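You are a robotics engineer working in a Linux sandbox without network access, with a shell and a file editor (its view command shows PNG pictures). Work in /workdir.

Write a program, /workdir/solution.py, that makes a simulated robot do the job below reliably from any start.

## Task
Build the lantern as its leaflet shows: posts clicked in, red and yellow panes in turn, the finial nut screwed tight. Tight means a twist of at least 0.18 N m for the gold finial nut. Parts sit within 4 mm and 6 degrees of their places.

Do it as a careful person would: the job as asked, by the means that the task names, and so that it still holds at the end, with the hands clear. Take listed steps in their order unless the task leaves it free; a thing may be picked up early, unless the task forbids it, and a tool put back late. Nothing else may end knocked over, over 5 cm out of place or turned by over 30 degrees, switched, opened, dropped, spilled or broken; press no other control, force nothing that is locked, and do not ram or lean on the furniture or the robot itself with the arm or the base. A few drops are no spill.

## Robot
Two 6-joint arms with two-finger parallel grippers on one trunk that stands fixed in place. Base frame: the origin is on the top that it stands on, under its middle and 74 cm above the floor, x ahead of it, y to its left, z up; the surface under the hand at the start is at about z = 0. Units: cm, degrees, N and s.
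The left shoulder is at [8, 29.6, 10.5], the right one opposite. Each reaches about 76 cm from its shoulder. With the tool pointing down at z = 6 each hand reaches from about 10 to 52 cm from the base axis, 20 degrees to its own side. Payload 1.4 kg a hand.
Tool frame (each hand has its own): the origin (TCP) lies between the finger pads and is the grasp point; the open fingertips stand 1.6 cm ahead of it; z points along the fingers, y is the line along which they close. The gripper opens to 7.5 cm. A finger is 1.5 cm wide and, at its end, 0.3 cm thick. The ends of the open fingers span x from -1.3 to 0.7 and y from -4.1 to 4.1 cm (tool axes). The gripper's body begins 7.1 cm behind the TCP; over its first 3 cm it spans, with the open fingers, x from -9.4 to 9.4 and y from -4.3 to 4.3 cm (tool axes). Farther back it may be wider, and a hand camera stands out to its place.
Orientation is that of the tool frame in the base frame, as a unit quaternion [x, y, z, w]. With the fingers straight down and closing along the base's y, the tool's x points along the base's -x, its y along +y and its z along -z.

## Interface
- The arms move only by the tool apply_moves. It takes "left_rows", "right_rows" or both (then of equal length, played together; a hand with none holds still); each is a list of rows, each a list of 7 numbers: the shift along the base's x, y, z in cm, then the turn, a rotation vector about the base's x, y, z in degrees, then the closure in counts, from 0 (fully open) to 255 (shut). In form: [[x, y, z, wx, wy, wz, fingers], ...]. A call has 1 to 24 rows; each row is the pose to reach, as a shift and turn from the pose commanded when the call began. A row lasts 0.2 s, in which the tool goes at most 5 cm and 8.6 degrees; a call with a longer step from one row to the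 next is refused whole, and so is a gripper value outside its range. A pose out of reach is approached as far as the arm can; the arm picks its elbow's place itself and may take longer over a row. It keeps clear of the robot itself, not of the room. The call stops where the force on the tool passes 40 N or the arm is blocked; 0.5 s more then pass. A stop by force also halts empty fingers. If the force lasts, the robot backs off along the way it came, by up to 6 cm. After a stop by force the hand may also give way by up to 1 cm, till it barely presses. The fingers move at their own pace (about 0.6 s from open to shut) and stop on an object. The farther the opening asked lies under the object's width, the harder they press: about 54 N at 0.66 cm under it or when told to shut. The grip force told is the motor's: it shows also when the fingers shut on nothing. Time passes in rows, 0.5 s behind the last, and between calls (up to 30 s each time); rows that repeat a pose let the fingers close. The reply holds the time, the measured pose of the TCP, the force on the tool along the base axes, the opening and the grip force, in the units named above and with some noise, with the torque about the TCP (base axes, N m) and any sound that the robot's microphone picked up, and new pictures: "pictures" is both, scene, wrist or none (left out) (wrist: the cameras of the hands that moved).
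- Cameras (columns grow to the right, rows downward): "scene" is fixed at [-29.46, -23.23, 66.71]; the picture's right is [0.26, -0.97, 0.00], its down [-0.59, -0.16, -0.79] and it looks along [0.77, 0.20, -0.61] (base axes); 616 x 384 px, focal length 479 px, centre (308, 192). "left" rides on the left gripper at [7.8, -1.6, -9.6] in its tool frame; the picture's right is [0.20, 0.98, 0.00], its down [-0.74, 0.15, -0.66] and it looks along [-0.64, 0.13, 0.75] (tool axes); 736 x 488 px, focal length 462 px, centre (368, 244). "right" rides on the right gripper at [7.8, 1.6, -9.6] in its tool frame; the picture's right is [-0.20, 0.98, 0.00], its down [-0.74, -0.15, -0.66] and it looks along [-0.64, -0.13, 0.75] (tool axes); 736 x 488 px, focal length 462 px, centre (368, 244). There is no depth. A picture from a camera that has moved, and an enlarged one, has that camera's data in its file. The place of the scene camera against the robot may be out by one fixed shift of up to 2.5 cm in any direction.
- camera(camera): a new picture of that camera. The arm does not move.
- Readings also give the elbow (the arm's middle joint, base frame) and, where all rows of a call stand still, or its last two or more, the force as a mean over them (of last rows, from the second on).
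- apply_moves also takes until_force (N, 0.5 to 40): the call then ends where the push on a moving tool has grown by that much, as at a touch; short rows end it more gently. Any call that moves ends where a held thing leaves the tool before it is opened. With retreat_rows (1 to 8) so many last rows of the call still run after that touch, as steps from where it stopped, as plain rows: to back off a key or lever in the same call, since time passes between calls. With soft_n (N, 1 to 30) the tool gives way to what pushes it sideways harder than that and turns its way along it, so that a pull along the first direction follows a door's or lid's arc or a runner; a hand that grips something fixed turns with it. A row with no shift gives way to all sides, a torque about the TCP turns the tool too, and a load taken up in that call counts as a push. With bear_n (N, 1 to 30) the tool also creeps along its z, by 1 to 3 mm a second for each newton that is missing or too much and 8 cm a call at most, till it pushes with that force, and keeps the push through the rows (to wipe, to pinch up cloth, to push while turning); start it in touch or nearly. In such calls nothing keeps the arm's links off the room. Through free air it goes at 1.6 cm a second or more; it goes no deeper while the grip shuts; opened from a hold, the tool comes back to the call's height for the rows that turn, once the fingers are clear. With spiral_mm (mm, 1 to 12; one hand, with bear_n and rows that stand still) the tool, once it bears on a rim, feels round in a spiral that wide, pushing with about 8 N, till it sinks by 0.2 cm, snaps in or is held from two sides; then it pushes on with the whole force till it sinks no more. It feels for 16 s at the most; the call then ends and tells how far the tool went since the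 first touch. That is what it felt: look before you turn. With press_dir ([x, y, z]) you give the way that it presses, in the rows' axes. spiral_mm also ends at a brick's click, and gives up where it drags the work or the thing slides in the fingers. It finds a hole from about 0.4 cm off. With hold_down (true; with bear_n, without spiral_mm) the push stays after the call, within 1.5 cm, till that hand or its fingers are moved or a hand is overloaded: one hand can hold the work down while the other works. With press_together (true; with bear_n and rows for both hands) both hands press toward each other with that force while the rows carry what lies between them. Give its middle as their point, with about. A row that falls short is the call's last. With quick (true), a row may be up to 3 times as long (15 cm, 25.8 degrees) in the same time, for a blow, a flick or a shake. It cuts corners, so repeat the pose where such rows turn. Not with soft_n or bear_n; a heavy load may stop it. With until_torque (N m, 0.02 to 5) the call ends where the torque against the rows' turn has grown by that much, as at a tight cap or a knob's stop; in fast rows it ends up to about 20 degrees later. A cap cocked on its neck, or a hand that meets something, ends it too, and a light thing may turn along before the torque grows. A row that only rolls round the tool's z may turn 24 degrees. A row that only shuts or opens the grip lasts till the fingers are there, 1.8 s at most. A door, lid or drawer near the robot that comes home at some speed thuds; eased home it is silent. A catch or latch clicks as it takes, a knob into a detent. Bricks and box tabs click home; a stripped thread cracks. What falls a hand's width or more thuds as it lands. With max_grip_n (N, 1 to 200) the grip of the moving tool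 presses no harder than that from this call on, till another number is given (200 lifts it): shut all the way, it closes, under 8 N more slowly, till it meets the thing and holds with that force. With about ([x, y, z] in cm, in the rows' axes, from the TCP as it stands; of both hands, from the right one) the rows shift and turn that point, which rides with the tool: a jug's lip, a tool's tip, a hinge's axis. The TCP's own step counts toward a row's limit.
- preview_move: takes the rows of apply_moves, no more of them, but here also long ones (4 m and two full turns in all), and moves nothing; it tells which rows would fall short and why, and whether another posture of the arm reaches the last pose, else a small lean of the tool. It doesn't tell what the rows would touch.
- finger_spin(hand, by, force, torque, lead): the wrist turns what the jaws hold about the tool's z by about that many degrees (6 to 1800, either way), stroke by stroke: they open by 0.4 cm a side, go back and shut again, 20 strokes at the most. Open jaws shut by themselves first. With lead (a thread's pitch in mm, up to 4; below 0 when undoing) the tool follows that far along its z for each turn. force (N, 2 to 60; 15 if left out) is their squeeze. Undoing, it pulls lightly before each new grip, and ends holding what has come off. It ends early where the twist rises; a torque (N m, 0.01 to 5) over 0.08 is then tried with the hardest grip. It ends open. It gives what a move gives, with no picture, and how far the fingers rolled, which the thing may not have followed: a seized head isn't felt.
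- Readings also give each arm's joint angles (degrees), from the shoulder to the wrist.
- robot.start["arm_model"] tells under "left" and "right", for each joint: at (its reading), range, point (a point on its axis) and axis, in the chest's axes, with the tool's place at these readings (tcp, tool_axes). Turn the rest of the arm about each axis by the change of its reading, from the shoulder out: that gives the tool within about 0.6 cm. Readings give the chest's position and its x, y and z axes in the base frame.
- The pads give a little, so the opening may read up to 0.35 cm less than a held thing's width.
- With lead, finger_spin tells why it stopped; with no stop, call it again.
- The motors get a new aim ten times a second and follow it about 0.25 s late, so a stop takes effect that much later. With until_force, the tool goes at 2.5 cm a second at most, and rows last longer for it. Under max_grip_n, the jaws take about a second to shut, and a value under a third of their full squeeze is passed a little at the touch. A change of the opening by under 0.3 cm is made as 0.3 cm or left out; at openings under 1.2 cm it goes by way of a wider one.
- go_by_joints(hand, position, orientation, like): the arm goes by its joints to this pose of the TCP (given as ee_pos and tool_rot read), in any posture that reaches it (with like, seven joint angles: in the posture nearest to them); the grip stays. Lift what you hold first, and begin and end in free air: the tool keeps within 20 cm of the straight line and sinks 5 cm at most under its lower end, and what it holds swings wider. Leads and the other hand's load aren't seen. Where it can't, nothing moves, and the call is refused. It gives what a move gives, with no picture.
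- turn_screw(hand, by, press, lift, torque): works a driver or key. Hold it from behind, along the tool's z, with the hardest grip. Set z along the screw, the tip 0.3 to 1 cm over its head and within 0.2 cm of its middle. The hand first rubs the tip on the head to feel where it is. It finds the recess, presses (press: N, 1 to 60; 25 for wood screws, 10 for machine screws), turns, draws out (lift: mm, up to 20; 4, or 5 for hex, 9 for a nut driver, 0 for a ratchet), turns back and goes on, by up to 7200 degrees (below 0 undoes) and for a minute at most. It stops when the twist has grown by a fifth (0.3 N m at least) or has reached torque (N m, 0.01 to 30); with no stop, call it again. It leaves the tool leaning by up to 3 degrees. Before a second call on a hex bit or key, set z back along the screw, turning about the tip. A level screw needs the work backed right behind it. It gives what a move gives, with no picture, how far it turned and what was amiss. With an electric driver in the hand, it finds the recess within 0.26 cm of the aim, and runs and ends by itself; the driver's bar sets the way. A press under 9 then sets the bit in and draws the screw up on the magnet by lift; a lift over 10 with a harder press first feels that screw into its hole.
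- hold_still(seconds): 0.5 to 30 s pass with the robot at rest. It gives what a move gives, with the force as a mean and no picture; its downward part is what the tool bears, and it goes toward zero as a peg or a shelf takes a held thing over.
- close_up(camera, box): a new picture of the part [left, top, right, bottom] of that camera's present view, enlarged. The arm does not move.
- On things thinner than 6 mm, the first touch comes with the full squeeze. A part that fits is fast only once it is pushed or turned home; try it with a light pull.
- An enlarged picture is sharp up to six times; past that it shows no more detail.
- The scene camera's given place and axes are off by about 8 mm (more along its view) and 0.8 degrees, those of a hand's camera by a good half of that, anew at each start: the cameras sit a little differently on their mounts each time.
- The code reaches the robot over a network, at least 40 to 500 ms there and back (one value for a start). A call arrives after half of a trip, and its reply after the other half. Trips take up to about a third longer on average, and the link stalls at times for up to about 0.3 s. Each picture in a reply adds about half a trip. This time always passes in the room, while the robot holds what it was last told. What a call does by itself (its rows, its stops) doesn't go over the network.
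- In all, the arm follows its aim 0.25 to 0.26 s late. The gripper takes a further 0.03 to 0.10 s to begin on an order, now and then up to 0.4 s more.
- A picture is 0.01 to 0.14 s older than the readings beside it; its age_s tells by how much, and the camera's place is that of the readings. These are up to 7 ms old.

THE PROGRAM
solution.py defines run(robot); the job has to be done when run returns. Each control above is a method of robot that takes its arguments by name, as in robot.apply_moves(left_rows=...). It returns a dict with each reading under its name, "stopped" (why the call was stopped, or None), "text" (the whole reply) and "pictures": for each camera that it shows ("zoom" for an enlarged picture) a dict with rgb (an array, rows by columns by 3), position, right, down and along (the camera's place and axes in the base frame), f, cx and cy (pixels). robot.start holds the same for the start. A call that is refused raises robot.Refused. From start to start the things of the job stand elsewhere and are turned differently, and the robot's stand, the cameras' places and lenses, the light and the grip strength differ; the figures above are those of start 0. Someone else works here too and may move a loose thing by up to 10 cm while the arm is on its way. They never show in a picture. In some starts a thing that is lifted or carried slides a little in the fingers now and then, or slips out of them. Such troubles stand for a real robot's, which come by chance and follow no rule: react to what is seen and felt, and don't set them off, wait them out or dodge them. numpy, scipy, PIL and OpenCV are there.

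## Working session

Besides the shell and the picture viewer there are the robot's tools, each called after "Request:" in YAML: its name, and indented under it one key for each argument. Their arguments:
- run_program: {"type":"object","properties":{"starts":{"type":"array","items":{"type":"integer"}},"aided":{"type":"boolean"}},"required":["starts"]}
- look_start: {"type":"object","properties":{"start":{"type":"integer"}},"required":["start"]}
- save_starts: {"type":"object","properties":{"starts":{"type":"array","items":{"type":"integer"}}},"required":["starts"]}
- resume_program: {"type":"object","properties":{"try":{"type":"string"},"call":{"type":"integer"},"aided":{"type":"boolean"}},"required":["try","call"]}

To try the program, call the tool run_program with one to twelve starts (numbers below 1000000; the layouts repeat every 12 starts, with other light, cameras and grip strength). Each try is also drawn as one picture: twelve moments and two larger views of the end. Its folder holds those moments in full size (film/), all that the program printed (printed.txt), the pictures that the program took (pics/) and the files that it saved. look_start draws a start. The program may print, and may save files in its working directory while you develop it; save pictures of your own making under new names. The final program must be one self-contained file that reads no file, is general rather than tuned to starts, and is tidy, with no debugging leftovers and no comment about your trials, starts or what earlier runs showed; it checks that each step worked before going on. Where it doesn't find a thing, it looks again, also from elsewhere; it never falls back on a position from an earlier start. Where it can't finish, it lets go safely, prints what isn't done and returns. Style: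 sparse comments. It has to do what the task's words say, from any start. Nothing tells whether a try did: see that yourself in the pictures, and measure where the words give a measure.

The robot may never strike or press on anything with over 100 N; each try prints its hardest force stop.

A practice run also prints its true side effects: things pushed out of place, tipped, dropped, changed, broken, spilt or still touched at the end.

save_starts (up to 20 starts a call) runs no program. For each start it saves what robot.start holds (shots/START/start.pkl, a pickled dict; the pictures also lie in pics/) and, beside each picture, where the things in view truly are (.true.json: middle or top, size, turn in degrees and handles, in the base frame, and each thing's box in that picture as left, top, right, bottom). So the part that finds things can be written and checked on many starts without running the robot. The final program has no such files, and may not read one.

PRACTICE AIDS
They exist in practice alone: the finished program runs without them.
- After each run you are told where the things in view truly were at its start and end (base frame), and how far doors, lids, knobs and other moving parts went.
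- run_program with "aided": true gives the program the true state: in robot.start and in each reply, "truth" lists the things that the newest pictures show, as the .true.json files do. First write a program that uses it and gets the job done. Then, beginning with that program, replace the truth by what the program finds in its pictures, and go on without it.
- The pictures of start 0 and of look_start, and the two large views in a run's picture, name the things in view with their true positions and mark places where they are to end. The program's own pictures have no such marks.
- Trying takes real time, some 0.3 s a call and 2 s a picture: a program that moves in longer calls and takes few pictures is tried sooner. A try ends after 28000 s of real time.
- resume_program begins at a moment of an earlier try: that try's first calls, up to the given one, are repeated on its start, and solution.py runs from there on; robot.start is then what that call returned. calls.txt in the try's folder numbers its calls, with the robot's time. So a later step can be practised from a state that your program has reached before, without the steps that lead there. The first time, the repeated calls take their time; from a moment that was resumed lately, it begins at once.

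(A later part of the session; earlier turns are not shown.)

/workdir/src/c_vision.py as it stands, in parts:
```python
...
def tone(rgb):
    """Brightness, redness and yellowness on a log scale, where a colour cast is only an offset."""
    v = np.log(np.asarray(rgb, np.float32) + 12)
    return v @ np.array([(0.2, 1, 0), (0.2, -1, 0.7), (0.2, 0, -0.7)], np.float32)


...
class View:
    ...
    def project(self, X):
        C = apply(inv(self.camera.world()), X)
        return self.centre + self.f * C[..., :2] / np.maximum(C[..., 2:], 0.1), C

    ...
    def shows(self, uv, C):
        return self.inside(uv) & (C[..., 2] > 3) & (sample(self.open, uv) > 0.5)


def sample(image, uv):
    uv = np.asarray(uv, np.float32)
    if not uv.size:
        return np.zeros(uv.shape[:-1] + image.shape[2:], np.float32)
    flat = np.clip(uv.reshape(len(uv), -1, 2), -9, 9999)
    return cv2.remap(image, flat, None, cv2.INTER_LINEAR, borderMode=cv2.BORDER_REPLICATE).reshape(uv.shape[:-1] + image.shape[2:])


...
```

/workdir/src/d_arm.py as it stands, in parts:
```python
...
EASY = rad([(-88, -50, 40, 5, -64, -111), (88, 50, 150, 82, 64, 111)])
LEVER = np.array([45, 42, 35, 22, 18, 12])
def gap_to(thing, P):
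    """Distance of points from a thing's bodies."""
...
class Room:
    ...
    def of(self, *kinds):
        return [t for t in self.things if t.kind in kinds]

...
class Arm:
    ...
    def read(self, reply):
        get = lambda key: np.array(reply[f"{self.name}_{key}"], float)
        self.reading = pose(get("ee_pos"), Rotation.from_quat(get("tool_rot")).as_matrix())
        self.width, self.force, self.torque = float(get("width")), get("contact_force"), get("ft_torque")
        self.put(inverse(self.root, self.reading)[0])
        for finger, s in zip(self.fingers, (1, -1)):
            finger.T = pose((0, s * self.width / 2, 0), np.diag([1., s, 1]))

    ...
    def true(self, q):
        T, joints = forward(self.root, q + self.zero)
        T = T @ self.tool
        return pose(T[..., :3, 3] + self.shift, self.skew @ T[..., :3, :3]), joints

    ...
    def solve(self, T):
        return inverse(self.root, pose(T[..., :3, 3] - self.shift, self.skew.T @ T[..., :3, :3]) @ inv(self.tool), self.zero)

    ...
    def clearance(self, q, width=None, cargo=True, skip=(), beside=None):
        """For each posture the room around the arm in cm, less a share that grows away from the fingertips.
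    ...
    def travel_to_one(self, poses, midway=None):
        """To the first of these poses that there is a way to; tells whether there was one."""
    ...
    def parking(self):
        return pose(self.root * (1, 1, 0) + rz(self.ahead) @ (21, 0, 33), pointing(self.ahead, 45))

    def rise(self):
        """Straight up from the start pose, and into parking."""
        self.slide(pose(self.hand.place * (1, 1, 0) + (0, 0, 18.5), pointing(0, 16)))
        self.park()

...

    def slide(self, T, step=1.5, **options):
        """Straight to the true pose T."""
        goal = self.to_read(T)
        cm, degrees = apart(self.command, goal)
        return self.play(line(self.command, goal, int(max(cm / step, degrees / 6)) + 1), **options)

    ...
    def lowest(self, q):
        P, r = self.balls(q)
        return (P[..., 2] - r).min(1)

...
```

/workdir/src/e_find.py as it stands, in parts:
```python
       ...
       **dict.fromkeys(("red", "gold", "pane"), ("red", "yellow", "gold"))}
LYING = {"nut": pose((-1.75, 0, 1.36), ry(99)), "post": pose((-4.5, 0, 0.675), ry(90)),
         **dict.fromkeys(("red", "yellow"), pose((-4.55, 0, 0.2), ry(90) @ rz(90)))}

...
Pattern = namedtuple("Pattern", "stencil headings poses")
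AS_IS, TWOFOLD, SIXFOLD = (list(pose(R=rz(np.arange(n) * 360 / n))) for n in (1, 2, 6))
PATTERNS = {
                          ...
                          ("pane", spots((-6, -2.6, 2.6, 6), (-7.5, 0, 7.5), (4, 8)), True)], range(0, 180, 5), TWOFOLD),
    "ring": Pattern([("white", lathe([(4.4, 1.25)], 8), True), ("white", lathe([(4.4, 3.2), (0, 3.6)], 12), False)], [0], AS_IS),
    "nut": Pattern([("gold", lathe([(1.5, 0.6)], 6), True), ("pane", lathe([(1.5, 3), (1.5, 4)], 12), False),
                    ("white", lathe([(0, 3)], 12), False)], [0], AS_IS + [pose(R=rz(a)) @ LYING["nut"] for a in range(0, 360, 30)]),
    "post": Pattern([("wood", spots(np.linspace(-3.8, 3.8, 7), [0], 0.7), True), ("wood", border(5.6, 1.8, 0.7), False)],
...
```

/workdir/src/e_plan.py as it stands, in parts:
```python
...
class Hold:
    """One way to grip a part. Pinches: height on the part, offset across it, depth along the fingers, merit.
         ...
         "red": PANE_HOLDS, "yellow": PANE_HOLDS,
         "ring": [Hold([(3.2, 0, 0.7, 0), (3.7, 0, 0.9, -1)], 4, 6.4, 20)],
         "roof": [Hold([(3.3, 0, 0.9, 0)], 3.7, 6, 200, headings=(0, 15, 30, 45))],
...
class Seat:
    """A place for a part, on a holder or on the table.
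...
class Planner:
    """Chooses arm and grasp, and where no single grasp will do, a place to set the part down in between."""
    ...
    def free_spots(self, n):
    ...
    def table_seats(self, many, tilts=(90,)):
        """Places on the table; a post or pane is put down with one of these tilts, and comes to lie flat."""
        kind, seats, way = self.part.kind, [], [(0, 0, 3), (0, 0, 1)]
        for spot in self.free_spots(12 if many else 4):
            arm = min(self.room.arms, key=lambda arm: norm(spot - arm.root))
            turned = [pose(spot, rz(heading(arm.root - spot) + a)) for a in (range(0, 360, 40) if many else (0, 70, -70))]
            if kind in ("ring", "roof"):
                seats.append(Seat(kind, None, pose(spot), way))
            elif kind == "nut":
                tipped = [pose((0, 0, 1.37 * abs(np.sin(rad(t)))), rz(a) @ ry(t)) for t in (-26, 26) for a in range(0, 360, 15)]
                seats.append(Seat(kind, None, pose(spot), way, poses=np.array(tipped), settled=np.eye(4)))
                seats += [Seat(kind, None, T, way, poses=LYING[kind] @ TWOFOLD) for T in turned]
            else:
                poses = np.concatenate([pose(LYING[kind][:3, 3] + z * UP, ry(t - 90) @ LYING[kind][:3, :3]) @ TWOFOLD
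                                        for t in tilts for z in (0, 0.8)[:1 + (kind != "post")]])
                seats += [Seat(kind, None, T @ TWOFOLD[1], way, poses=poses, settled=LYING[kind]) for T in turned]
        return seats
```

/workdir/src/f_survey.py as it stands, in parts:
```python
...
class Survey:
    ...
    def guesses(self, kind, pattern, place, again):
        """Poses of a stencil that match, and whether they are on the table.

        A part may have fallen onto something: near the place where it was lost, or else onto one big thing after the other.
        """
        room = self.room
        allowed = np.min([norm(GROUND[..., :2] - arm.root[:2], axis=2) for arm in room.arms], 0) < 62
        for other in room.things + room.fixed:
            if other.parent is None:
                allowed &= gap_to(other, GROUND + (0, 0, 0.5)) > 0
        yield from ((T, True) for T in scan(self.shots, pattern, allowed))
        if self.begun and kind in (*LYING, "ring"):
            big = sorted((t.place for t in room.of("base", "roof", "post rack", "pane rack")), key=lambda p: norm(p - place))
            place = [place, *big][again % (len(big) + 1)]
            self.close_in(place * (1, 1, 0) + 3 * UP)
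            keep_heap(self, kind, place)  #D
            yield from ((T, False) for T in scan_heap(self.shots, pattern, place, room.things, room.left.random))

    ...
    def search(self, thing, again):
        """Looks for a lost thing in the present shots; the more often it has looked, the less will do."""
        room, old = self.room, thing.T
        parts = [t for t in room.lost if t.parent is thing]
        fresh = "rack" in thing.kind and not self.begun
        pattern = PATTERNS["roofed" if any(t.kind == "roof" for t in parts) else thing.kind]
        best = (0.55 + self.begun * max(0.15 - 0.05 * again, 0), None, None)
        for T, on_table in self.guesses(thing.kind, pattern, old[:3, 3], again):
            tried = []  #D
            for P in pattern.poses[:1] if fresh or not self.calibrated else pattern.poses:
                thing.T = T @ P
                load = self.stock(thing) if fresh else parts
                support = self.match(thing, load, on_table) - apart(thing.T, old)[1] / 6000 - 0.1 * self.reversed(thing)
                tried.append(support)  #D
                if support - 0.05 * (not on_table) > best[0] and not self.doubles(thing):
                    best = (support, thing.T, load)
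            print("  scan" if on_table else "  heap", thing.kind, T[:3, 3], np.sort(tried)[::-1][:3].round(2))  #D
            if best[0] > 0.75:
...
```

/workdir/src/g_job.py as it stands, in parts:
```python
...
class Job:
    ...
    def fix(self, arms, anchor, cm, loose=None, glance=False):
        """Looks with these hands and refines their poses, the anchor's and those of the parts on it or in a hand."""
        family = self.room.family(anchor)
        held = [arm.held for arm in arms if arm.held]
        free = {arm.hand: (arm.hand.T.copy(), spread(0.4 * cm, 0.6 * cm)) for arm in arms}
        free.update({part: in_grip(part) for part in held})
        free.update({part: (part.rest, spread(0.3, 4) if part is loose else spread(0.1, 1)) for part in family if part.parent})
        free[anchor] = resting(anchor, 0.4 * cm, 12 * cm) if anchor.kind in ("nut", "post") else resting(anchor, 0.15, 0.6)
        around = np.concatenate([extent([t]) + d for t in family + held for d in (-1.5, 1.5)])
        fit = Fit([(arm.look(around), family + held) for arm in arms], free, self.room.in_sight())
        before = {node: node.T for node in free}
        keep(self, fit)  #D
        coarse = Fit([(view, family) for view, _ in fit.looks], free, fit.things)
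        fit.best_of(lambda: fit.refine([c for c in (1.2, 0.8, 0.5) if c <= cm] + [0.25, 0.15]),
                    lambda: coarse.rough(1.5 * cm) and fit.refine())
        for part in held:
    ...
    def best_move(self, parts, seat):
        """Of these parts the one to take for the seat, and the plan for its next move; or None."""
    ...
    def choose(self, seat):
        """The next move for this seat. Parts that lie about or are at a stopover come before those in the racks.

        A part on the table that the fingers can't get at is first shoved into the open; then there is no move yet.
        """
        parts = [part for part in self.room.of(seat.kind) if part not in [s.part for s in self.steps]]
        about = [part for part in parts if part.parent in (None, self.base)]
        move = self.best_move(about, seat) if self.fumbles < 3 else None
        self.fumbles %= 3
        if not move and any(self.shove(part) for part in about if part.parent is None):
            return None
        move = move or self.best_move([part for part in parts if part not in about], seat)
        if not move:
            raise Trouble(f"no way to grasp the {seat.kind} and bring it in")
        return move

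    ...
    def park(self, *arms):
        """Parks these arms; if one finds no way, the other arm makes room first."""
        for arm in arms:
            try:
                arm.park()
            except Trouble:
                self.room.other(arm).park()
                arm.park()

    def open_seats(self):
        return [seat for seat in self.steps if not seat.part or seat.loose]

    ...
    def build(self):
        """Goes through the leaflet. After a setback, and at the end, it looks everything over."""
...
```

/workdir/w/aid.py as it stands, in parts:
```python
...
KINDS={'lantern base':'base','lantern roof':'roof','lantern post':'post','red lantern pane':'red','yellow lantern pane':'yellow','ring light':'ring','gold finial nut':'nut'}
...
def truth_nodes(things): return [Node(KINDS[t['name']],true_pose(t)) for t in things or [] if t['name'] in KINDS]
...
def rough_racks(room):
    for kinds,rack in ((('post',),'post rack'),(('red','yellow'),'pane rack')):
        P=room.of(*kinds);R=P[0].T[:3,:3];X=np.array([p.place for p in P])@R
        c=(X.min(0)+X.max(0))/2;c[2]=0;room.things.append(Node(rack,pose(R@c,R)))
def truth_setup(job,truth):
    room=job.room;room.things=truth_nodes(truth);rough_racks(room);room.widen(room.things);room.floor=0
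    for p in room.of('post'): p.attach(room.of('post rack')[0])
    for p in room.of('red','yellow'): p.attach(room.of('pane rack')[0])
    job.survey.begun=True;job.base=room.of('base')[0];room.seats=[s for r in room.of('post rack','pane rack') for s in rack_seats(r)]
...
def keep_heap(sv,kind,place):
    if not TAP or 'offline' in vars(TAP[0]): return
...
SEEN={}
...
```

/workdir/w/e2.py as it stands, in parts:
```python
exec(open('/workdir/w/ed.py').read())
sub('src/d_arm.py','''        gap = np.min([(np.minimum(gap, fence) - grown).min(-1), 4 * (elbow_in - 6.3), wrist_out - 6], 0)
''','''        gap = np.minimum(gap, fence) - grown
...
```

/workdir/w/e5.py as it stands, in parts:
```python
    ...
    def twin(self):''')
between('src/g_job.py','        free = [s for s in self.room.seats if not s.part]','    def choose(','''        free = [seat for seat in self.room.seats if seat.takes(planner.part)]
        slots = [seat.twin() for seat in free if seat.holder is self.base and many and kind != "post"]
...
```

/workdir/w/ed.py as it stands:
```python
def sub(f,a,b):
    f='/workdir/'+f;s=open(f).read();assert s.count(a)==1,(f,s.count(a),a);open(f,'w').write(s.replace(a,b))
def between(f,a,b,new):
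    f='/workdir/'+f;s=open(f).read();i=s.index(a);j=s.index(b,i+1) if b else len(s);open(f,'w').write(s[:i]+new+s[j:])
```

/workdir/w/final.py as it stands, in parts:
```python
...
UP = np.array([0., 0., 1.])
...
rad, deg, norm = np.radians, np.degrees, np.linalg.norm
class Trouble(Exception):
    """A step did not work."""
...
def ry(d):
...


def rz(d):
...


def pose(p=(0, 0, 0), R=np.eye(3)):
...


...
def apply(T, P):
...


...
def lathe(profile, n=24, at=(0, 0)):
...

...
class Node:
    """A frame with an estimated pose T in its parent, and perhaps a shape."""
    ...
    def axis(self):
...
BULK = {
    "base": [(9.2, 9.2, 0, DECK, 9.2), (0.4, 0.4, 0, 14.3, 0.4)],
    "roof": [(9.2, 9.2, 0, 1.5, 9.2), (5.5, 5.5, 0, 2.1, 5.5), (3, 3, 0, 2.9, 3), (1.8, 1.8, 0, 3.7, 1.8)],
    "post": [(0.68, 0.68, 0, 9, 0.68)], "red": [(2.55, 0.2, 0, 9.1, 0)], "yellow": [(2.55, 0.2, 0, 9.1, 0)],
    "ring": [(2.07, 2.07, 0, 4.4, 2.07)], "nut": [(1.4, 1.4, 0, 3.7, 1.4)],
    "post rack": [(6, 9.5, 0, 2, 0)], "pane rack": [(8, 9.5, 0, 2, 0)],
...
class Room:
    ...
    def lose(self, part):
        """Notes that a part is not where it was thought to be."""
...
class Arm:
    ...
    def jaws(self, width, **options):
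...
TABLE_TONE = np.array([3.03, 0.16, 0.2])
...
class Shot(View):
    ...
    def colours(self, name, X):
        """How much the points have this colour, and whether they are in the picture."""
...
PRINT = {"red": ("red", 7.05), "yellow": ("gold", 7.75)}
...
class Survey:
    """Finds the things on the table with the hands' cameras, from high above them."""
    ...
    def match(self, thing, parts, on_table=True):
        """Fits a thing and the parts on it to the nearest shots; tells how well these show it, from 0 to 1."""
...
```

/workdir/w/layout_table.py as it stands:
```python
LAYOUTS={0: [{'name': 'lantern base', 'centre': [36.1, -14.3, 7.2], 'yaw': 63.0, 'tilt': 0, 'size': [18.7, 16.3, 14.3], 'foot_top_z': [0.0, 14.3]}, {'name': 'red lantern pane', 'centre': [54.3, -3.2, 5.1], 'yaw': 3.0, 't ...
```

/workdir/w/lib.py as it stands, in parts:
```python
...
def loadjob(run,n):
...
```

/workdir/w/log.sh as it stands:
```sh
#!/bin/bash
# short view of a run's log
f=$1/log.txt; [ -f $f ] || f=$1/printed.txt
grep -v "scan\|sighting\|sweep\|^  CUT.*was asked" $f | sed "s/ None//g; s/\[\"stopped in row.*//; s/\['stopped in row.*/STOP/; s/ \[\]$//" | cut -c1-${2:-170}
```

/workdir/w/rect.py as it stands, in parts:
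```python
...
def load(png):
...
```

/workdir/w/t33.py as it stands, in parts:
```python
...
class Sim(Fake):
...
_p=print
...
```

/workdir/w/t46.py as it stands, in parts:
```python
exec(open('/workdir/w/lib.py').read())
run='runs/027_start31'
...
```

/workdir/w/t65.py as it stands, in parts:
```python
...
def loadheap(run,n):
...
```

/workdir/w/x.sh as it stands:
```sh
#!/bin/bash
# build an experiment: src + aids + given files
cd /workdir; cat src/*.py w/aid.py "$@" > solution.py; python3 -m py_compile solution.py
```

```bash
cd /workdir; cat > /tmp/e3.py <<'EOF'
import sys;sys.path.insert(0,'/workdir/w')
from ed import *
J='src/g_job.py';A='src/d_arm.py'
sub(A,'''    def slide(self, T, step=1.5, **options):''','''    def make_room(self):
        """Parks, or else goes to the nearest posture that leaves the other arm a way to its parking."""
        other, q = self.room.other(self), self.random.uniform(*EASY, (6000, 6))
        q = q[self.lowest(q) > 15.5]
        q = q[self.clearance(q, beside=np.linspace(other.q, other.solve(other.parking())[0], 7)) > 2]
        q = q[np.argsort(norm((q - self.q) * LEVER, axis=1))]
        self.travel_to_one(np.r_[self.parking()[None], self.true(q)[0]])

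    def slide(self, T, step=1.5, **options):''')
sub(J,'''                self.room.other(arm).park()
''','''                self.room.other(arm).make_room()
''')
sub(J,'''        move = move or self.best_move([part for part in parts if part not in about], seat)
''','''        move = move or self.best_move([part for part in parts if part not in about], seat)
        if not move and parts and seat.kind in PRINT:
            move = self.best_move([s.part for s in self.steps if s.kind == seat.kind and s.part], seat)
''')
sub(J,'''        A part on the table that the fingers can't get at is first shoved into the open; then there is no move yet.
''','''        A part on the table that the fingers can't get at is first shoved into the open; then there is no move yet.
        A slot that no pane can be brought to gets one from another slot.
''')
EOF
python3 /tmp/e3.py; cat > w/t68.py <<'EOF'
# dry runs with things moved at random
import sys,copy
__name__='x';exec(open('w/t33.py').read())
LINES=[]
def print(*a,**k): LINES.append(' '.join(map(str,a)))
def moved(s,rng,names):
    L=copy.deepcopy(LAYOUTS[s%12]);said=[]
    for name in names:
        t=[t for t in L if KINDS.get(t['name'])==name][0];c0=np.array(t['centre'],float)
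        class R: pass
        for _ in range(200):
            a=rng.uniform(0,360);t['centre']=(c0+rz(a)[:,0]*rng.uniform(5,10)).tolist()
            r=R();r.things=truth_nodes(L);r.of=lambda *k:[x for x in r.things if x.kind in k];rough_racks(r)
            me=r.of(name)[0];rad_={'base':9.4,'roof':9.4,'ring':2.1,'nut':2}[name];c=np.array(t['centre'])*(1,1,0)
            rim=c+lathe([(.5,rad_),(.5,rad_/2)],24)
            fixed=[Node('trunk',np.eye(4))]+[Node('shoulder',pose((6,y,0))) for y in(-30,30)]
            if min(gap_to(x,rim).min() for x in r.things+fixed if x is not me)>1 and rim[:,1].min()>-42 and rim[:,1].max()<28 and rim[:,0].max()<66: break
        else: t['centre']=c0.tolist()
        t['yaw']+=rng.uniform(-10,10);said.append((name,np.round(t['centre'][:2],1).tolist()))
    return L,said
def setup2(seed):
    s=seed%12;rng=np.random.default_rng(seed);L,said=moved(s,rng,['base']+[['ring'],['nut'],['roof']][seed//12%3])
    d=pickle.load(open(f'shots/{s}/start.pkl','rb'));r=Sim(d);TAP[:]=[r];job=r.job=Job(r)
    for a in job.room.arms: a.rise()
    truth_setup(job,L);return job,said
def review(sv):
    sv.room.things+=sv.room.lost;sv.room.lost=[]
Survey.review=review
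if sys.argv[0].endswith('t68.py'):
  for seed in map(int,sys.argv[1:]):
    LINES.clear();t0=time.time();job,said=setup2(seed);res='ok'
    try: job.build()
    except Exception as e: res='FAIL '+str(e)+' '+job.open_seats()[0].kind if isinstance(e,Trouble) else traceback.format_exc()
    C=Counter(l[:60] for l in LINES if l.startswith(('Setback','  REACH')));sh=sum(l.startswith('SHOVE') for l in LINES)
    _p(seed,seed%12,said,res,'cpu',round(time.time()-t0),'detours',sum('DETOUR' in l for l in LINES),'shoves',sh,dict(C),flush=True)
    open(f'/tmp/dry{seed}.txt','w').write('\n'.join(LINES))
EOF
cat > w/t69.py <<'EOF'
import sys
__name__='x';exec(open('w/t33.py').read())
job=loadjob('runs/037_start216',581);d=pickle.load(open('shots/0/start.pkl','rb'));r=Sim(d);TAP[:]=[r];r.job=job;job.robot=r
for a in job.room.arms:
    a.robot=r;r.last[a.name+'_ee_pos']=a.reading[:3,3];r.last[a.name+'_tool_rot']=Rotation.from_matrix(a.reading[:3,:3]).as_quat();r.last[a.name+'_width']=a.width
job.build()
EOF
python3 w/t69.py | grep -v watch | cut -c1-150 | head -30
```

```text
YELLOW  [ 36.  -24.9   1.1] 9.8 right lean 15.0 15.0
YELLOW DETOUR [54.8 -3.4  0.5] 6.0 right lean 55.0 55.0
YELLOW  [ 30.7 -15.5   1.1] 9.1 right lean 40.0 40.0
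ROOF  [ 30.6 -21.7   9.9] 11.1 right lean 35.0 35.0
NUT DETOUR [32.  8.  0.] 7.0 right lean 39.0 34.0
NUT  [ 30.6 -21.7  14. ] 9.7 right lean 20.0 20.0
  strokes -65 65 [ 30.65 -21.71  13.8 ]
The nut's twist is 0.50 N m.
```

```bash
cd /workdir; grep -c make_room src/*.py; export OMP_NUM_THREADS=1 OPENBLAS_NUM_THREADS=1; (python3 w/t68.py $(seq 0 2 70) > /tmp/mc0.txt 2>&1 &) ; (python3 w/t68.py $(seq 1 2 71) > /tmp/mc1.txt 2>&1 &) ; sleep 570; cat /tmp/mc0.txt /tmp/mc1.txt | cut -c1-260
```

```text
src/a_kin.py:0
src/b_shapes.py:0
src/c_vision.py:0
src/d_arm.py:1
src/e_find.py:0
src/e_plan.py:0
src/f_survey.py:0
src/g_job.py:1
src/h_run.py:0
0 0 [('base', [32.0, -19.1]), ('ring', [26.5, 10.2])] ok cpu 34 detours 4 shoves 0 {}
2 2 [('base', [19.7, -1.4]), ('ring', [21.6, 19.3])] ok cpu 55 detours 2 shoves 0 {}
4 4 [('base', [28.7, -11.4]), ('ring', [54.1, 22.8])] ok cpu 25 detours 1 shoves 0 {}
6 6 [('base', [18.9, -7.6]), ('ring', [55.4, -28.2])] FAIL too many setbacks post cpu 10 detours 0 shoves 0 {'Setback: no way to grasp the post and bring it in': 12}
8 8 [('base', [21.0, -13.5]), ('ring', [8.8, 8.2])] ok cpu 71 detours 2 shoves 0 {}
10 10 [('base', [25.6, -14.9]), ('ring', [62.7, 22.4])] ok cpu 31 detours 3 shoves 0 {}
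12 0 [('base', [38.3, -8.8]), ('nut', [27.7, 3.8])] ok cpu 44 detours 4 shoves 0 {}
14 2 [('base', [20.1, -13.2]), ('nut', [-1.7, 11.8])] ok cpu 120 detours 3 shoves 2 {}
16 4 [('base', [29.0, -6.8]), ('nut', [53.6, 4.1])] ok cpu 25 detours 2 shoves 0 {}
18 6 [('base', [16.7, -7.5]), ('nut', [62.6, 14.6])] FAIL too many setbacks post cpu 8 detours 0 shoves 0 {'Setback: no way to grasp the post and bring it in': 12}
20 8 [('base', [20.8, -13.2]), ('nut', [42.7, 6.7])] ok cpu 44 detours 2 shoves 0 {}
22 10 [('base', [18.9, -5.3]), ('nut', [31.8, -13.7])] ok cpu 37 detours 4 shoves 0 {}
24 0 [('base', [32.7, -8.1]), ('roof', [40.6, 17.8])] ok cpu 35 detours 4 shoves 0 {}
1 1 [('base', [25.8, -5.1]), ('ring', [38.3, 10.7])] ok cpu 35 detours 4 shoves 0 {}
3 3 [('base', [32.3, -4.8]), ('ring', [46.5, 3.4])] ok cpu 63 detours 4 shoves 0 {}
5 5 [('base', [21.4, -15.1]), ('ring', [39.3, 5.2])] ok cpu 47 detours 4 shoves 0 {}
7 7 [('base', [25.3, -17.7]), ('ring', [17.7, 1.9])] ok cpu 37 detours 3 shoves 0 {}
9 9 [('base', [28.0, -8.2]), ('ring', [18.9, 11.7])] ok cpu 27 detours 1 shoves 0 {}
11 11 [('base', [31.9, -10.1]), ('ring', [-1.8, 10.0])] ok cpu 72 detours 4 shoves 0 {'Setback: no clear way for the left arm': 1}
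13 1 [('base', [28.4, -8.3]), ('nut', [24.0, 3.4])] ok cpu 28 detours 3 shoves 0 {}
15 3 [('base', [23.8, -16.5]), ('nut', [56.7, 16.1])] ok cpu 88 detours 5 shoves 1 {}
17 5 [('base', [21.4, -16.9]), ('nut', [57.8, 6.8])] ok cpu 44 detours 4 shoves 0 {}
19 7 [('base', [31.2, -5.8]), ('nut', [52.8, 9.2])] ok cpu 31 detours 3 shoves 0 {}
21 9 [('base', [16.0, -6.8]), ('nut', [53.7, 13.1])] ok cpu 58 detours 2 shoves 0 {}
23 11 [('base', [33.2, -14.7]), ('nut', [22.4, -4.6])] ok cpu 37 detours 5 shoves 0 {}
```

```bash
cd /workdir; w/log.sh runs/037_start221 230 | grep -B12 -A16 -m1 "Setback: the nut slipped"; w/log.sh runs/037_start218 200 | grep -B8 -A3 -m1 "Setback"
```

```text
  [544] fix base: 0.00:0/0.88:212 all 0.88:212 | 0.67:123/0.88:183 all 0.84:556 palm(0.2,0.1) palm(0.3,0.1) roof(0.1,0.1) base(0.1,0.1)
  miss [0.11 0.39]
  [547] lower 2.8 at [0.06 0.02 2.89] right lag [-0.6 -1.8 -0.2] F [1.4 1.7 1. ] tq [-0.08  0.01 -0.05] w 3.48
  [548] lower -0.1 at [-0.04 -0.01  0.14] right lag [-0.8 -1.8  1.7] F [0.9 0.3 4.2] tq [ 0.06  0.28 -0.06] w 3.48
  [552] fix base: 0.00:0 all 0.90:185 | 0.65:124 all 0.85:481 palm(0.5,0.3) palm(1.3,0.2) base(0.1,0.1)
  confirm roof [  0.91 421.91] 0.18 1.4
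CHECKPOINT 552 t=801
NUT DETOUR [22.  4.  0.] 4.6 left lean 34.0 34.0
  [558] fix nut: 0.86:96 all 0.86:96 palm(3.8,0.0) nut(3.8,0.6)
  [560] fix nut: 0.80:100 all 0.80:100 palm(1.3,0.1) nut(1.3,0.1)
  [564] closed left lag [ 0.3 -0.7  1.1] F [ 4.4 -1.8  1. ] tq [0.02 0.06 0.  ] w 2.7
  CUT left 566 q [-55. -10. 111.  16.   0.  -2.] tcp [29.95 -3.71 20.86] cam [21.98  4.69 19.22] elbow [4.58, 32.01, 36.48] F [ 0.1 -0.8 -0.9] ["left joints allow a turn about the tool's z of: [120.0, -120.0]", 'heard: thud', 'sto
Setback: the nut slipped out of the fingers
  review base 0.82 [0.2 0. ] [0.8 0.4 0.9]
  review pane rack 0.94 [0.2 0. ] [1.]
  review post rack 0.91 [0.3 0.4] [1.]
  seat nut [ 26.52 -14.48  13.97]
FOUND nut [ 43.  -22.1   1.4] tilt 99 head -125
CHECKPOINT 590 t=880
NUT DETOUR [30.  4.  0.] 4.2 right lean 24.0 24.0
  [594] fix nut: 0.83:82 all 0.83:82 palm(3.7,0.1) nut(2.5,0.2)
  [597] fix nut: 0.83:89 all 0.83:89 palm(0.7,0.0) nut(0.5,0.1)
  [600] closed right lag [ 0.6 -0.4  1.5] F [ 2.  -0.3  2.9] tq [-0.04  0.1  -0.01] w 2.55
  [605] lower -0.1 at [-0.04 -0.01  0.1 ] right lag [-0.4  1.8  6.1] F [0.9 4.7 9.8] tq [-0.08  0.24 -0.01] w 2.55
CHECKPOINT 607 t=915
NUT DETOUR [16.  8.  0.] 6.4 left lean 39.0 34.0
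  [613] fix nut: 0.66:98 all 0.66:98 palm(1.9,0.1) nut(1.4,3.0)
  [616] fix nut: 0.66:102 all 0.66:102 palm(1.2,0.0) nut(0.8,1.1)
  [620] closed left lag [-0.3 -0.4 -0.8] F [-0.1 -0.2  0.6] tq [0.03 0.   0.  ] w 2.55
  [643] fix nut: 0.92:125 all 0.92:125 palm(5.3,0.2) nut(2.0,1.0)
  [645] fix nut: 0.97:126 all 0.97:126 palm(0.4,0.0) nut(0.3,0.3)
  [647] closed left lag [-0.2  1.   0. ] F [0.5 0.9 0.2] tq [ 0.   -0.02  0.  ] w 2.52
  [651] lower -0.1 at [ 0.12  0.05 -0.08] left lag [-1.6 -1.2  3.2] F [ 0.3 -1.1  1.4] tq [0.02 0.07 0.01] w 2.52
CHECKPOINT 653 t=951
NUT DETOUR [ 40. -14.   0.] 3.6 right lean 31.0 44.0
  [658] glance nut: 0.88:153 all 0.88:153 palm(6.3,0.9) nut(4.5,16.1)
  [660] fix nut: 0.86:177 all 0.86:177 palm(5.9,0.6) nut(4.4,16.3)
Setback: the nut lies otherwise than planned
  review base 0.78 [0.2 0.5] [0.9 0.8]
  review pane rack 0.96 [0.1 0.2] [1.]
  review post rack 0.74 [0.4 0.9] [0.8]
```

```bash
cd /workdir; cat /tmp/mc0.txt /tmp/mc1.txt | grep -v "ok cpu.* shoves 0 {}" | grep -v "^[0-9]* 6 " | cut -c1-260; cat /tmp/mc?.txt | wc -l
```

```text
14 2 [('base', [20.1, -13.2]), ('nut', [-1.7, 11.8])] ok cpu 120 detours 3 shoves 2 {}
38 2 [('base', [14.0, -7.3]), ('ring', [12.6, 5.9])] FAIL too many setbacks yellow cpu 87 detours 0 shoves 0 {'Setback: no clear way for the right arm': 1, 'Setback: no way to grasp the yellow and bring it in': 12}
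11 11 [('base', [31.9, -10.1]), ('ring', [-1.8, 10.0])] ok cpu 72 detours 4 shoves 0 {'Setback: no clear way for the left arm': 1}
15 3 [('base', [23.8, -16.5]), ('nut', [56.7, 16.1])] ok cpu 88 detours 5 shoves 1 {}
39
```

```bash
cd /workdir; for d in runs/03[357]_start*; do [ -f $d/log.txt ] && { echo -n "${d#runs/}: "; awk '/^NUT/{n=1;printf "| %s %s/%s ", ($2=="DETOUR"?"D":"F"),$(NF-1),$NF} n&&/closed/{for(i=1;i<=NF;i++) if($i=="w") printf "w%s ",$(i+1)} n&&/Setback/{printf "<<%s>> ",$0}' $d/log.txt | cut -c1-260; echo; }; done | grep -v "^$"
```

```text
033_start133: | D 40.0/34.0 w2.67 | F 25.0/25.0 w2.52 <<Setback: the nut slipped out of the fingers>> | D 1.0/1.0 w2.55 | D 40.0/34.0 w2.55 | F 25.0/25.0 w2.52 
033_start134: | D 28.0/19.0 w2.55 | D 39.0/34.0 w2.55 | F 20.0/20.0 w2.52 
033_start136: | D 39.0/34.0 w2.72 | F 20.0/20.0 w2.69 
033_start139: | D 31.0/44.0 w2.7 | F 20.0/20.0 w2.7 <<Setback: the nut slipped out of the fingers>> | D 11.0/6.0 w2.64 | D 39.0/34.0 w2.54 | F 15.0/15.0 w2.7 
033_start140: | D 36.0/31.0 w2.56 | D 39.0/34.0 w2.54 | F 25.0/25.0 w2.62 <<Setback: the nut slipped out of the fingers>> | D 40.0/34.0 w2.62 | F 25.0/25.0 w2.67 
033_start141: | D 40.0/34.0 w2.54 | F 25.0/25.0 w2.54 
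033_start142: | D 49.0/34.0 w2.92 | F 25.0/25.0 w2.53 
033_start143: | D 17.0/14.0 w2.72 | D 39.0/34.0 w2.55 | F 20.0/20.0 w2.65 
035_start204: | D 26.0/24.0 w2.66 | D 34.0/39.0 w2.54 | F 20.0/20.0 w2.54 
035_start205: 
035_start206: 
035_start207: 
035_start208: | D 39.0/34.0 w2.7 | F 20.0/20.0 w2.53 
035_start209: | D 34.0/34.0 w2.72 | D 39.0/34.0 w2.55 | F 20.0/20.0 w2.52 
035_start210: | D 35.0/39.0 w2.54 | F 25.0/25.0 w2.65 
035_start211: | D 31.0/44.0 w2.7 | F 20.0/20.0 w2.67 
035_start212: | D 32.0/31.0 w2.9 | D 39.0/34.0 w2.54 | F 25.0/25.0 w2.66 
035_start213: 
035_start214: | D 28.0/26.0 w2.91 | D 39.0/34.0 w2.57 | F 25.0/25.0 w2.52 <<Setback: the base is not seen where it was>> 
035_start215: 
037_start216: 
037_start217: | D 26.0/24.0 w2.67 | D 39.0/34.0 w2.54 | F 25.0/25.0 w2.51 
037_start218: | D 11.0/6.0 w2.52 | D 31.0/44.0 <<Setback: the nut lies otherwise than planned>> | D 13.0/9.0 w2.64 | D 35.0/39.0 w2.64 | F 20.0/20.0 w2.69 
037_start219: | D 11.0/11.0 w2.72 | D 39.0/34.0 w2.55 | F 25.0/25.0 w2.55 
037_start221: | D 34.0/34.0 w2.7 <<Setback: the nut slipped out of the fingers>> | D 24.0/24.0 w2.55 | D 39.0/34.0 w2.55 | F 15.0/15.0 w2.52 
037_start222: | D 35.0/39.0 w2.53 | F 20.0/20.0 w2.53 
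037_start225: | D 40.0/34.0 w2.73 | F 25.0/25.0 w2.51 
037_start227: | D 11.0/4.0 w2.69 | D 39.0/34.0 w2.56 | F 20.0/20.0 w2.53 
```

```bash
cd /workdir; sed -n 8,46p src/c_vision.py; cat > w/t70.py <<'EOF'
__name__='x';exec(open('w/t65.py').read())
sv,kind,place,seen=loadheap('runs/036_start7',111)
T=pose((32.3,-12.4,2.6),rz(-25))@pose((-2.2,0,2.08),ry(90))
ring=Node('ring',T)
for a in (155,-25,65,-115):
    ring.T=pose((32.3,-12.4,2.6),rz(a))@pose((-2.2,0,2.08),ry(90));print(a,round(sv.match(ring,[],False),2),ring.place,ring.axis)
    if a==155: best=ring.T
t=sv.shots[0]
for s in sv.shots:
    for z in (.7,3.7):
        P=apply(best,[(0,0,z)])+2*UP*.9;uv,C=s.project(P)
        if s.shows(uv,C)[0]: print(z,tone(sample(s.rgb,uv))[0]-TABLE_TONE,s.colours('white',P)[0],end=' ')
    print()
EOF
python3 w/t70.py
```

```text
class Node:
    """A frame with an estimated pose T in its parent, and perhaps a shape."""

    def __init__(self, kind, T, parent=None):
        self.kind, self.T, self.parent = kind, np.array(T, float), parent
        self.pieces, self.rest = SHAPE.get(kind, []), self.T.copy()

    def world(self):
        return self.T if self.parent is None else self.parent.world() @ self.T

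    def chain(self):
        return [self] + (self.parent.chain() if self.parent else [])

    def attach(self, parent):
        T = self.world()
        self.parent, self.T = parent, T if parent is None else inv(parent.world()) @ T

    @property
    def place(self):
        return self.world()[:3, 3]

    @property
    def axis(self):
        return self.world()[:3, 2]


def tone(rgb):
    """Brightness, redness and yellowness on a log scale, where a colour cast is only an offset."""
    v = np.log(np.asarray(rgb, np.float32) + 12)
    return v @ np.array([(0.2, 1, 0), (0.2, -1, 0.7), (0.2, 0, -0.7)], np.float32)


def camera_pose(picture):
    axes = np.array([picture["right"], picture["down"], picture["along"]], float).T
    return pose(picture["position"], Rotation.from_matrix(axes).as_matrix())


155 0.17 [ 34.07 -13.29   4.78] [-0.86  0.51  0.02]
-25 0.2 [ 30.45 -10.94   5.04] [ 0.88 -0.46 -0.08]
65 0.62 [ 30.67 -13.98   4.67] [0.43 0.9  0.  ]
-115 0.81 [ 32.46 -10.05   4.75] [-0.4  -0.92  0.  ]
3.7 [ 0.26 -0.14 -0.08] [1.] 
0.7 [-0.38  0.2  -0.02] [0.] 3.7 [ 0.19 -0.13 -0.06] [1.] 

0.7 [-0.44  0.4  -0.09] [0.] 3.7 [ 0.29 -0.16 -0.08] [1.] 




0.7 [-0.03 -0.01  0.02] [0.] 3.7 [ 0.23 -0.12 -0.07] [1.] 
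0.7 [-0.44  0.28 -0.09] [0.] 3.7 [ 0.16 -0.09 -0.04] [1.] 
0.7 [ 0.23 -0.09 -0.12] [1.] 3.7 [-0.08  0.09 -0.13] [0.] 
0.7 [-0.22  0.82 -0.1 ] [0.] 3.7 [ 0.3  -0.16 -0.14] [1.] 
```

```bash
cd /workdir; cat > /tmp/e4.py <<'EOF'
import sys;sys.path.insert(0,'/workdir/w')
from ed import *
J='src/g_job.py';F='src/e_find.py';S='src/f_survey.py';P='src/e_plan.py'
sub(F,'''LYING = {"nut": pose((-1.75, 0, 1.36), ry(99)), "post": pose((-4.5, 0, 0.675), ry(90)),
         **dict''','''LYING = {"nut": pose((-1.75, 0, 1.36), ry(99)), "ring": pose((-2.2, 0, 2.08), ry(90)), "post": pose((-4.5, 0, 0.675), ry(90)),
         **dict''')
sub(F,'''("white", lathe([(4.4, 3.2), (0, 3.6)], 12), False)], [0], AS_IS),''','''("white", lathe([(4.4, 3.2), (0, 3.6)], 12), False)],
                    [0], AS_IS + list(TWELVEFOLD @ LYING["ring"])),''')
sub(F,'''[0], AS_IS + [pose(R=rz(a)) @ LYING["nut"] for a in range(0, 360, 30)]),''','''[0], AS_IS + list(TWELVEFOLD @ LYING["nut"])),''')
sub(F,'''AS_IS, TWOFOLD, SIXFOLD = (list(pose(R=rz(np.arange(n) * 360 / n))) for n in (1, 2, 6))''','''AS_IS, TWOFOLD, SIXFOLD, TWELVEFOLD = (list(pose(R=rz(np.arange(n) * 360 / n))) for n in (1, 2, 6, 12))''')
sub(S,'if self.begun and kind in (*LYING, "ring"):','if self.begun and kind in LYING:')
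sub(S,'pattern.poses[:1] if fresh or not self.calibrated else pattern.poses:','pattern.poses if self.begun or thing.kind == "nut" else pattern.poses[:1]:')
sub(P,'''"ring": [Hold([(3.2, 0, 0.7, 0), (3.7, 0, 0.9, -1)], 4, 6.4, 20)],''','''"ring": [Hold([(3.2, 0, 0.7, 0), (3.7, 0, 0.9, -1)], 4, 6.4, 20),
                  Hold([(2.6, 0, 0.7, -3)], 4, 6.4, 20, (-140, 140), liked=0, use="fallen")],''')
sub(P,'''            if kind in ("ring", "roof"):
                seats.append(Seat(kind, None, pose(spot), way))
            elif kind == "nut":
                tipped = [pose((0, 0, 1.37 * abs(np.sin(rad(t)))), rz(a) @ ry(t)) for t in (-26, 26) for a in range(0, 360, 15)]
''','''            if kind in ("ring", "roof") and self.part.axis[2] > 0.7:
                seats.append(Seat(kind, None, pose(spot), way))
            elif kind in ("ring", "nut"):
                tipped = [pose((0, 0, 0.43 * BULK[kind][0][0]), rz(a) @ ry(t)) for t in (-26, 26) for a in range(0, 360, 15)]
''')
sub(J,'if anchor.kind in ("nut", "post") else','if anchor.kind == "nut" or anchor.axis[2] < 0.9 else')
EOF
python3 /tmp/e4.py; grep -n "def table_seats" -A22 src/e_plan.py; cat /tmp/mc0.txt /tmp/mc1.txt | grep -v "ok cpu.* shoves 0 {}" | grep -v "^[0-9]* 6 " | cut -c1-260; cat /tmp/mc?.txt | wc -l
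```

```text
242:    def table_seats(self, many, tilts=(90,)):
243-        """Places on the table; a post or pane is put down with one of these tilts, and comes to lie flat."""
244-        kind, seats, way = self.part.kind, [], [(0, 0, 3), (0, 0, 1)]
245-        for spot in self.free_spots(12 if many else 4):
246-            arm = min(self.room.arms, key=lambda arm: norm(spot - arm.root))
247-            turned = [pose(spot, rz(heading(arm.root - spot) + a)) for a in (range(0, 360, 40) if many else (0, 70, -70))]
248-            if kind in ("ring", "roof") and self.part.axis[2] > 0.7:
249-                seats.append(Seat(kind, None, pose(spot), way))
250-            elif kind in ("ring", "nut"):
251-                tipped = [pose((0, 0, 0.43 * BULK[kind][0][0]), rz(a) @ ry(t)) for t in (-26, 26) for a in range(0, 360, 15)]
252-                seats.append(Seat(kind, None, pose(spot), way, poses=np.array(tipped), settled=np.eye(4)))
253-                seats += [Seat(kind, None, T, way, poses=LYING[kind] @ TWOFOLD) for T in turned]
254-            else:
255-                poses = np.concatenate([pose(LYING[kind][:3, 3] + z * UP, ry(t - 90) @ LYING[kind][:3, :3]) @ TWOFOLD
256-                                        for t in tilts for z in (0, 0.8)[:1 + (kind != "post")]])
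257-                seats += [Seat(kind, None, T @ TWOFOLD[1], way, poses=poses, settled=LYING[kind]) for T in turned]
258-        return seats
14 2 [('base', [20.1, -13.2]), ('nut', [-1.7, 11.8])] ok cpu 120 detours 3 shoves 2 {}
38 2 [('base', [14.0, -7.3]), ('ring', [12.6, 5.9])] FAIL too many setbacks yellow cpu 87 detours 0 shoves 0 {'Setback: no clear way for the right arm': 1, 'Setback: no way to grasp the yellow and bring it in': 12}
11 11 [('base', [31.9, -10.1]), ('ring', [-1.8, 10.0])] ok cpu 72 detours 4 shoves 0 {'Setback: no clear way for the left arm': 1}
15 3 [('base', [23.8, -16.5]), ('nut', [56.7, 16.1])] ok cpu 88 detours 5 shoves 1 {}
45
```

```bash
cd /workdir; python3 - <<'EOF'
import sys;sys.path.insert(0,'/workdir/w')
from ed import *
sub('src/e_plan.py','if kind in ("ring", "roof") and self.part.axis[2] > 0.7:','if kind == "roof" or kind == "ring" and self.part.axis[2] > 0.7:')
EOF
cat > w/x14.py <<'EOF'
# drops the ring, tilted, a few times before it may go on the rod
_rng=np.random.default_rng(int(time.time()*1000)%100000);LEFT=[3]
_put=Job.put
def put(self,part,plan):
    if plan.seat is not self.steps[0] or not LEFT[0]: return _put(self,part,plan)
    LEFT[0]-=1;arm=plan.arm;self.park(self.room.other(arm))
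    q=_rng.uniform(*EASY,(60000,6));W=arm.true(q)[0]@part.T;S=np.array(Planner(self.room,part).free_spots(6))
    ok=(cdist(W[:,:2,3],S[:,:2]).min(1)<7)&(W[:,2,3]<15)&(W[:,2,2]<.65)&(W[:,2,2]>-.2);q=q[ok];q=q[arm.clearance(q)>2]
    arm.travel_to_one(arm.true(q)[0]);arm.held=None;print('DROP',part.place.round(1),part.axis.round(2));self.room.lose(part);SEEN.clear();arm.jaws(6.5);self.robot.hold_still(seconds=3)
    raise Trouble('test drop')
Job.put=put
_seats=lantern_seats
def lantern_seats(base,arms): return _seats(base,arms)[:1]
_search=Survey.search
def search(sv,thing,again):
    if sv.begun: keep_heap(sv,thing.kind,thing.place)
    return _search(sv,thing,again)
Survey.search=search
EOF
w/x.sh w/x6.py w/x14.py; sleep 420; cat /tmp/mc0.txt /tmp/mc1.txt | grep -v "ok cpu.* shoves 0 {}" | grep -v "^[0-9]* 6 " | cut -c1-260; cat /tmp/mc?.txt | wc -l
```

```text
14 2 [('base', [20.1, -13.2]), ('nut', [-1.7, 11.8])] ok cpu 120 detours 3 shoves 2 {}
38 2 [('base', [14.0, -7.3]), ('ring', [12.6, 5.9])] FAIL too many setbacks yellow cpu 87 detours 0 shoves 0 {'Setback: no clear way for the right arm': 1, 'Setback: no way to grasp the yellow and bring it in': 12}
48 0 [('base', [30.7, -21.9]), ('nut', [24.3, 3.7])] ok cpu 47 detours 5 shoves 0 {'Setback: no clear way for the left arm': 1}
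11 11 [('base', [31.9, -10.1]), ('ring', [-1.8, 10.0])] ok cpu 72 detours 4 shoves 0 {'Setback: no clear way for the left arm': 1}
15 3 [('base', [23.8, -16.5]), ('nut', [56.7, 16.1])] ok cpu 88 detours 5 shoves 1 {}
47 11 [('base', [35.5, -15.8]), ('ring', [5.2, 7.2])] ok cpu 78 detours 5 shoves 2 {}
56
```

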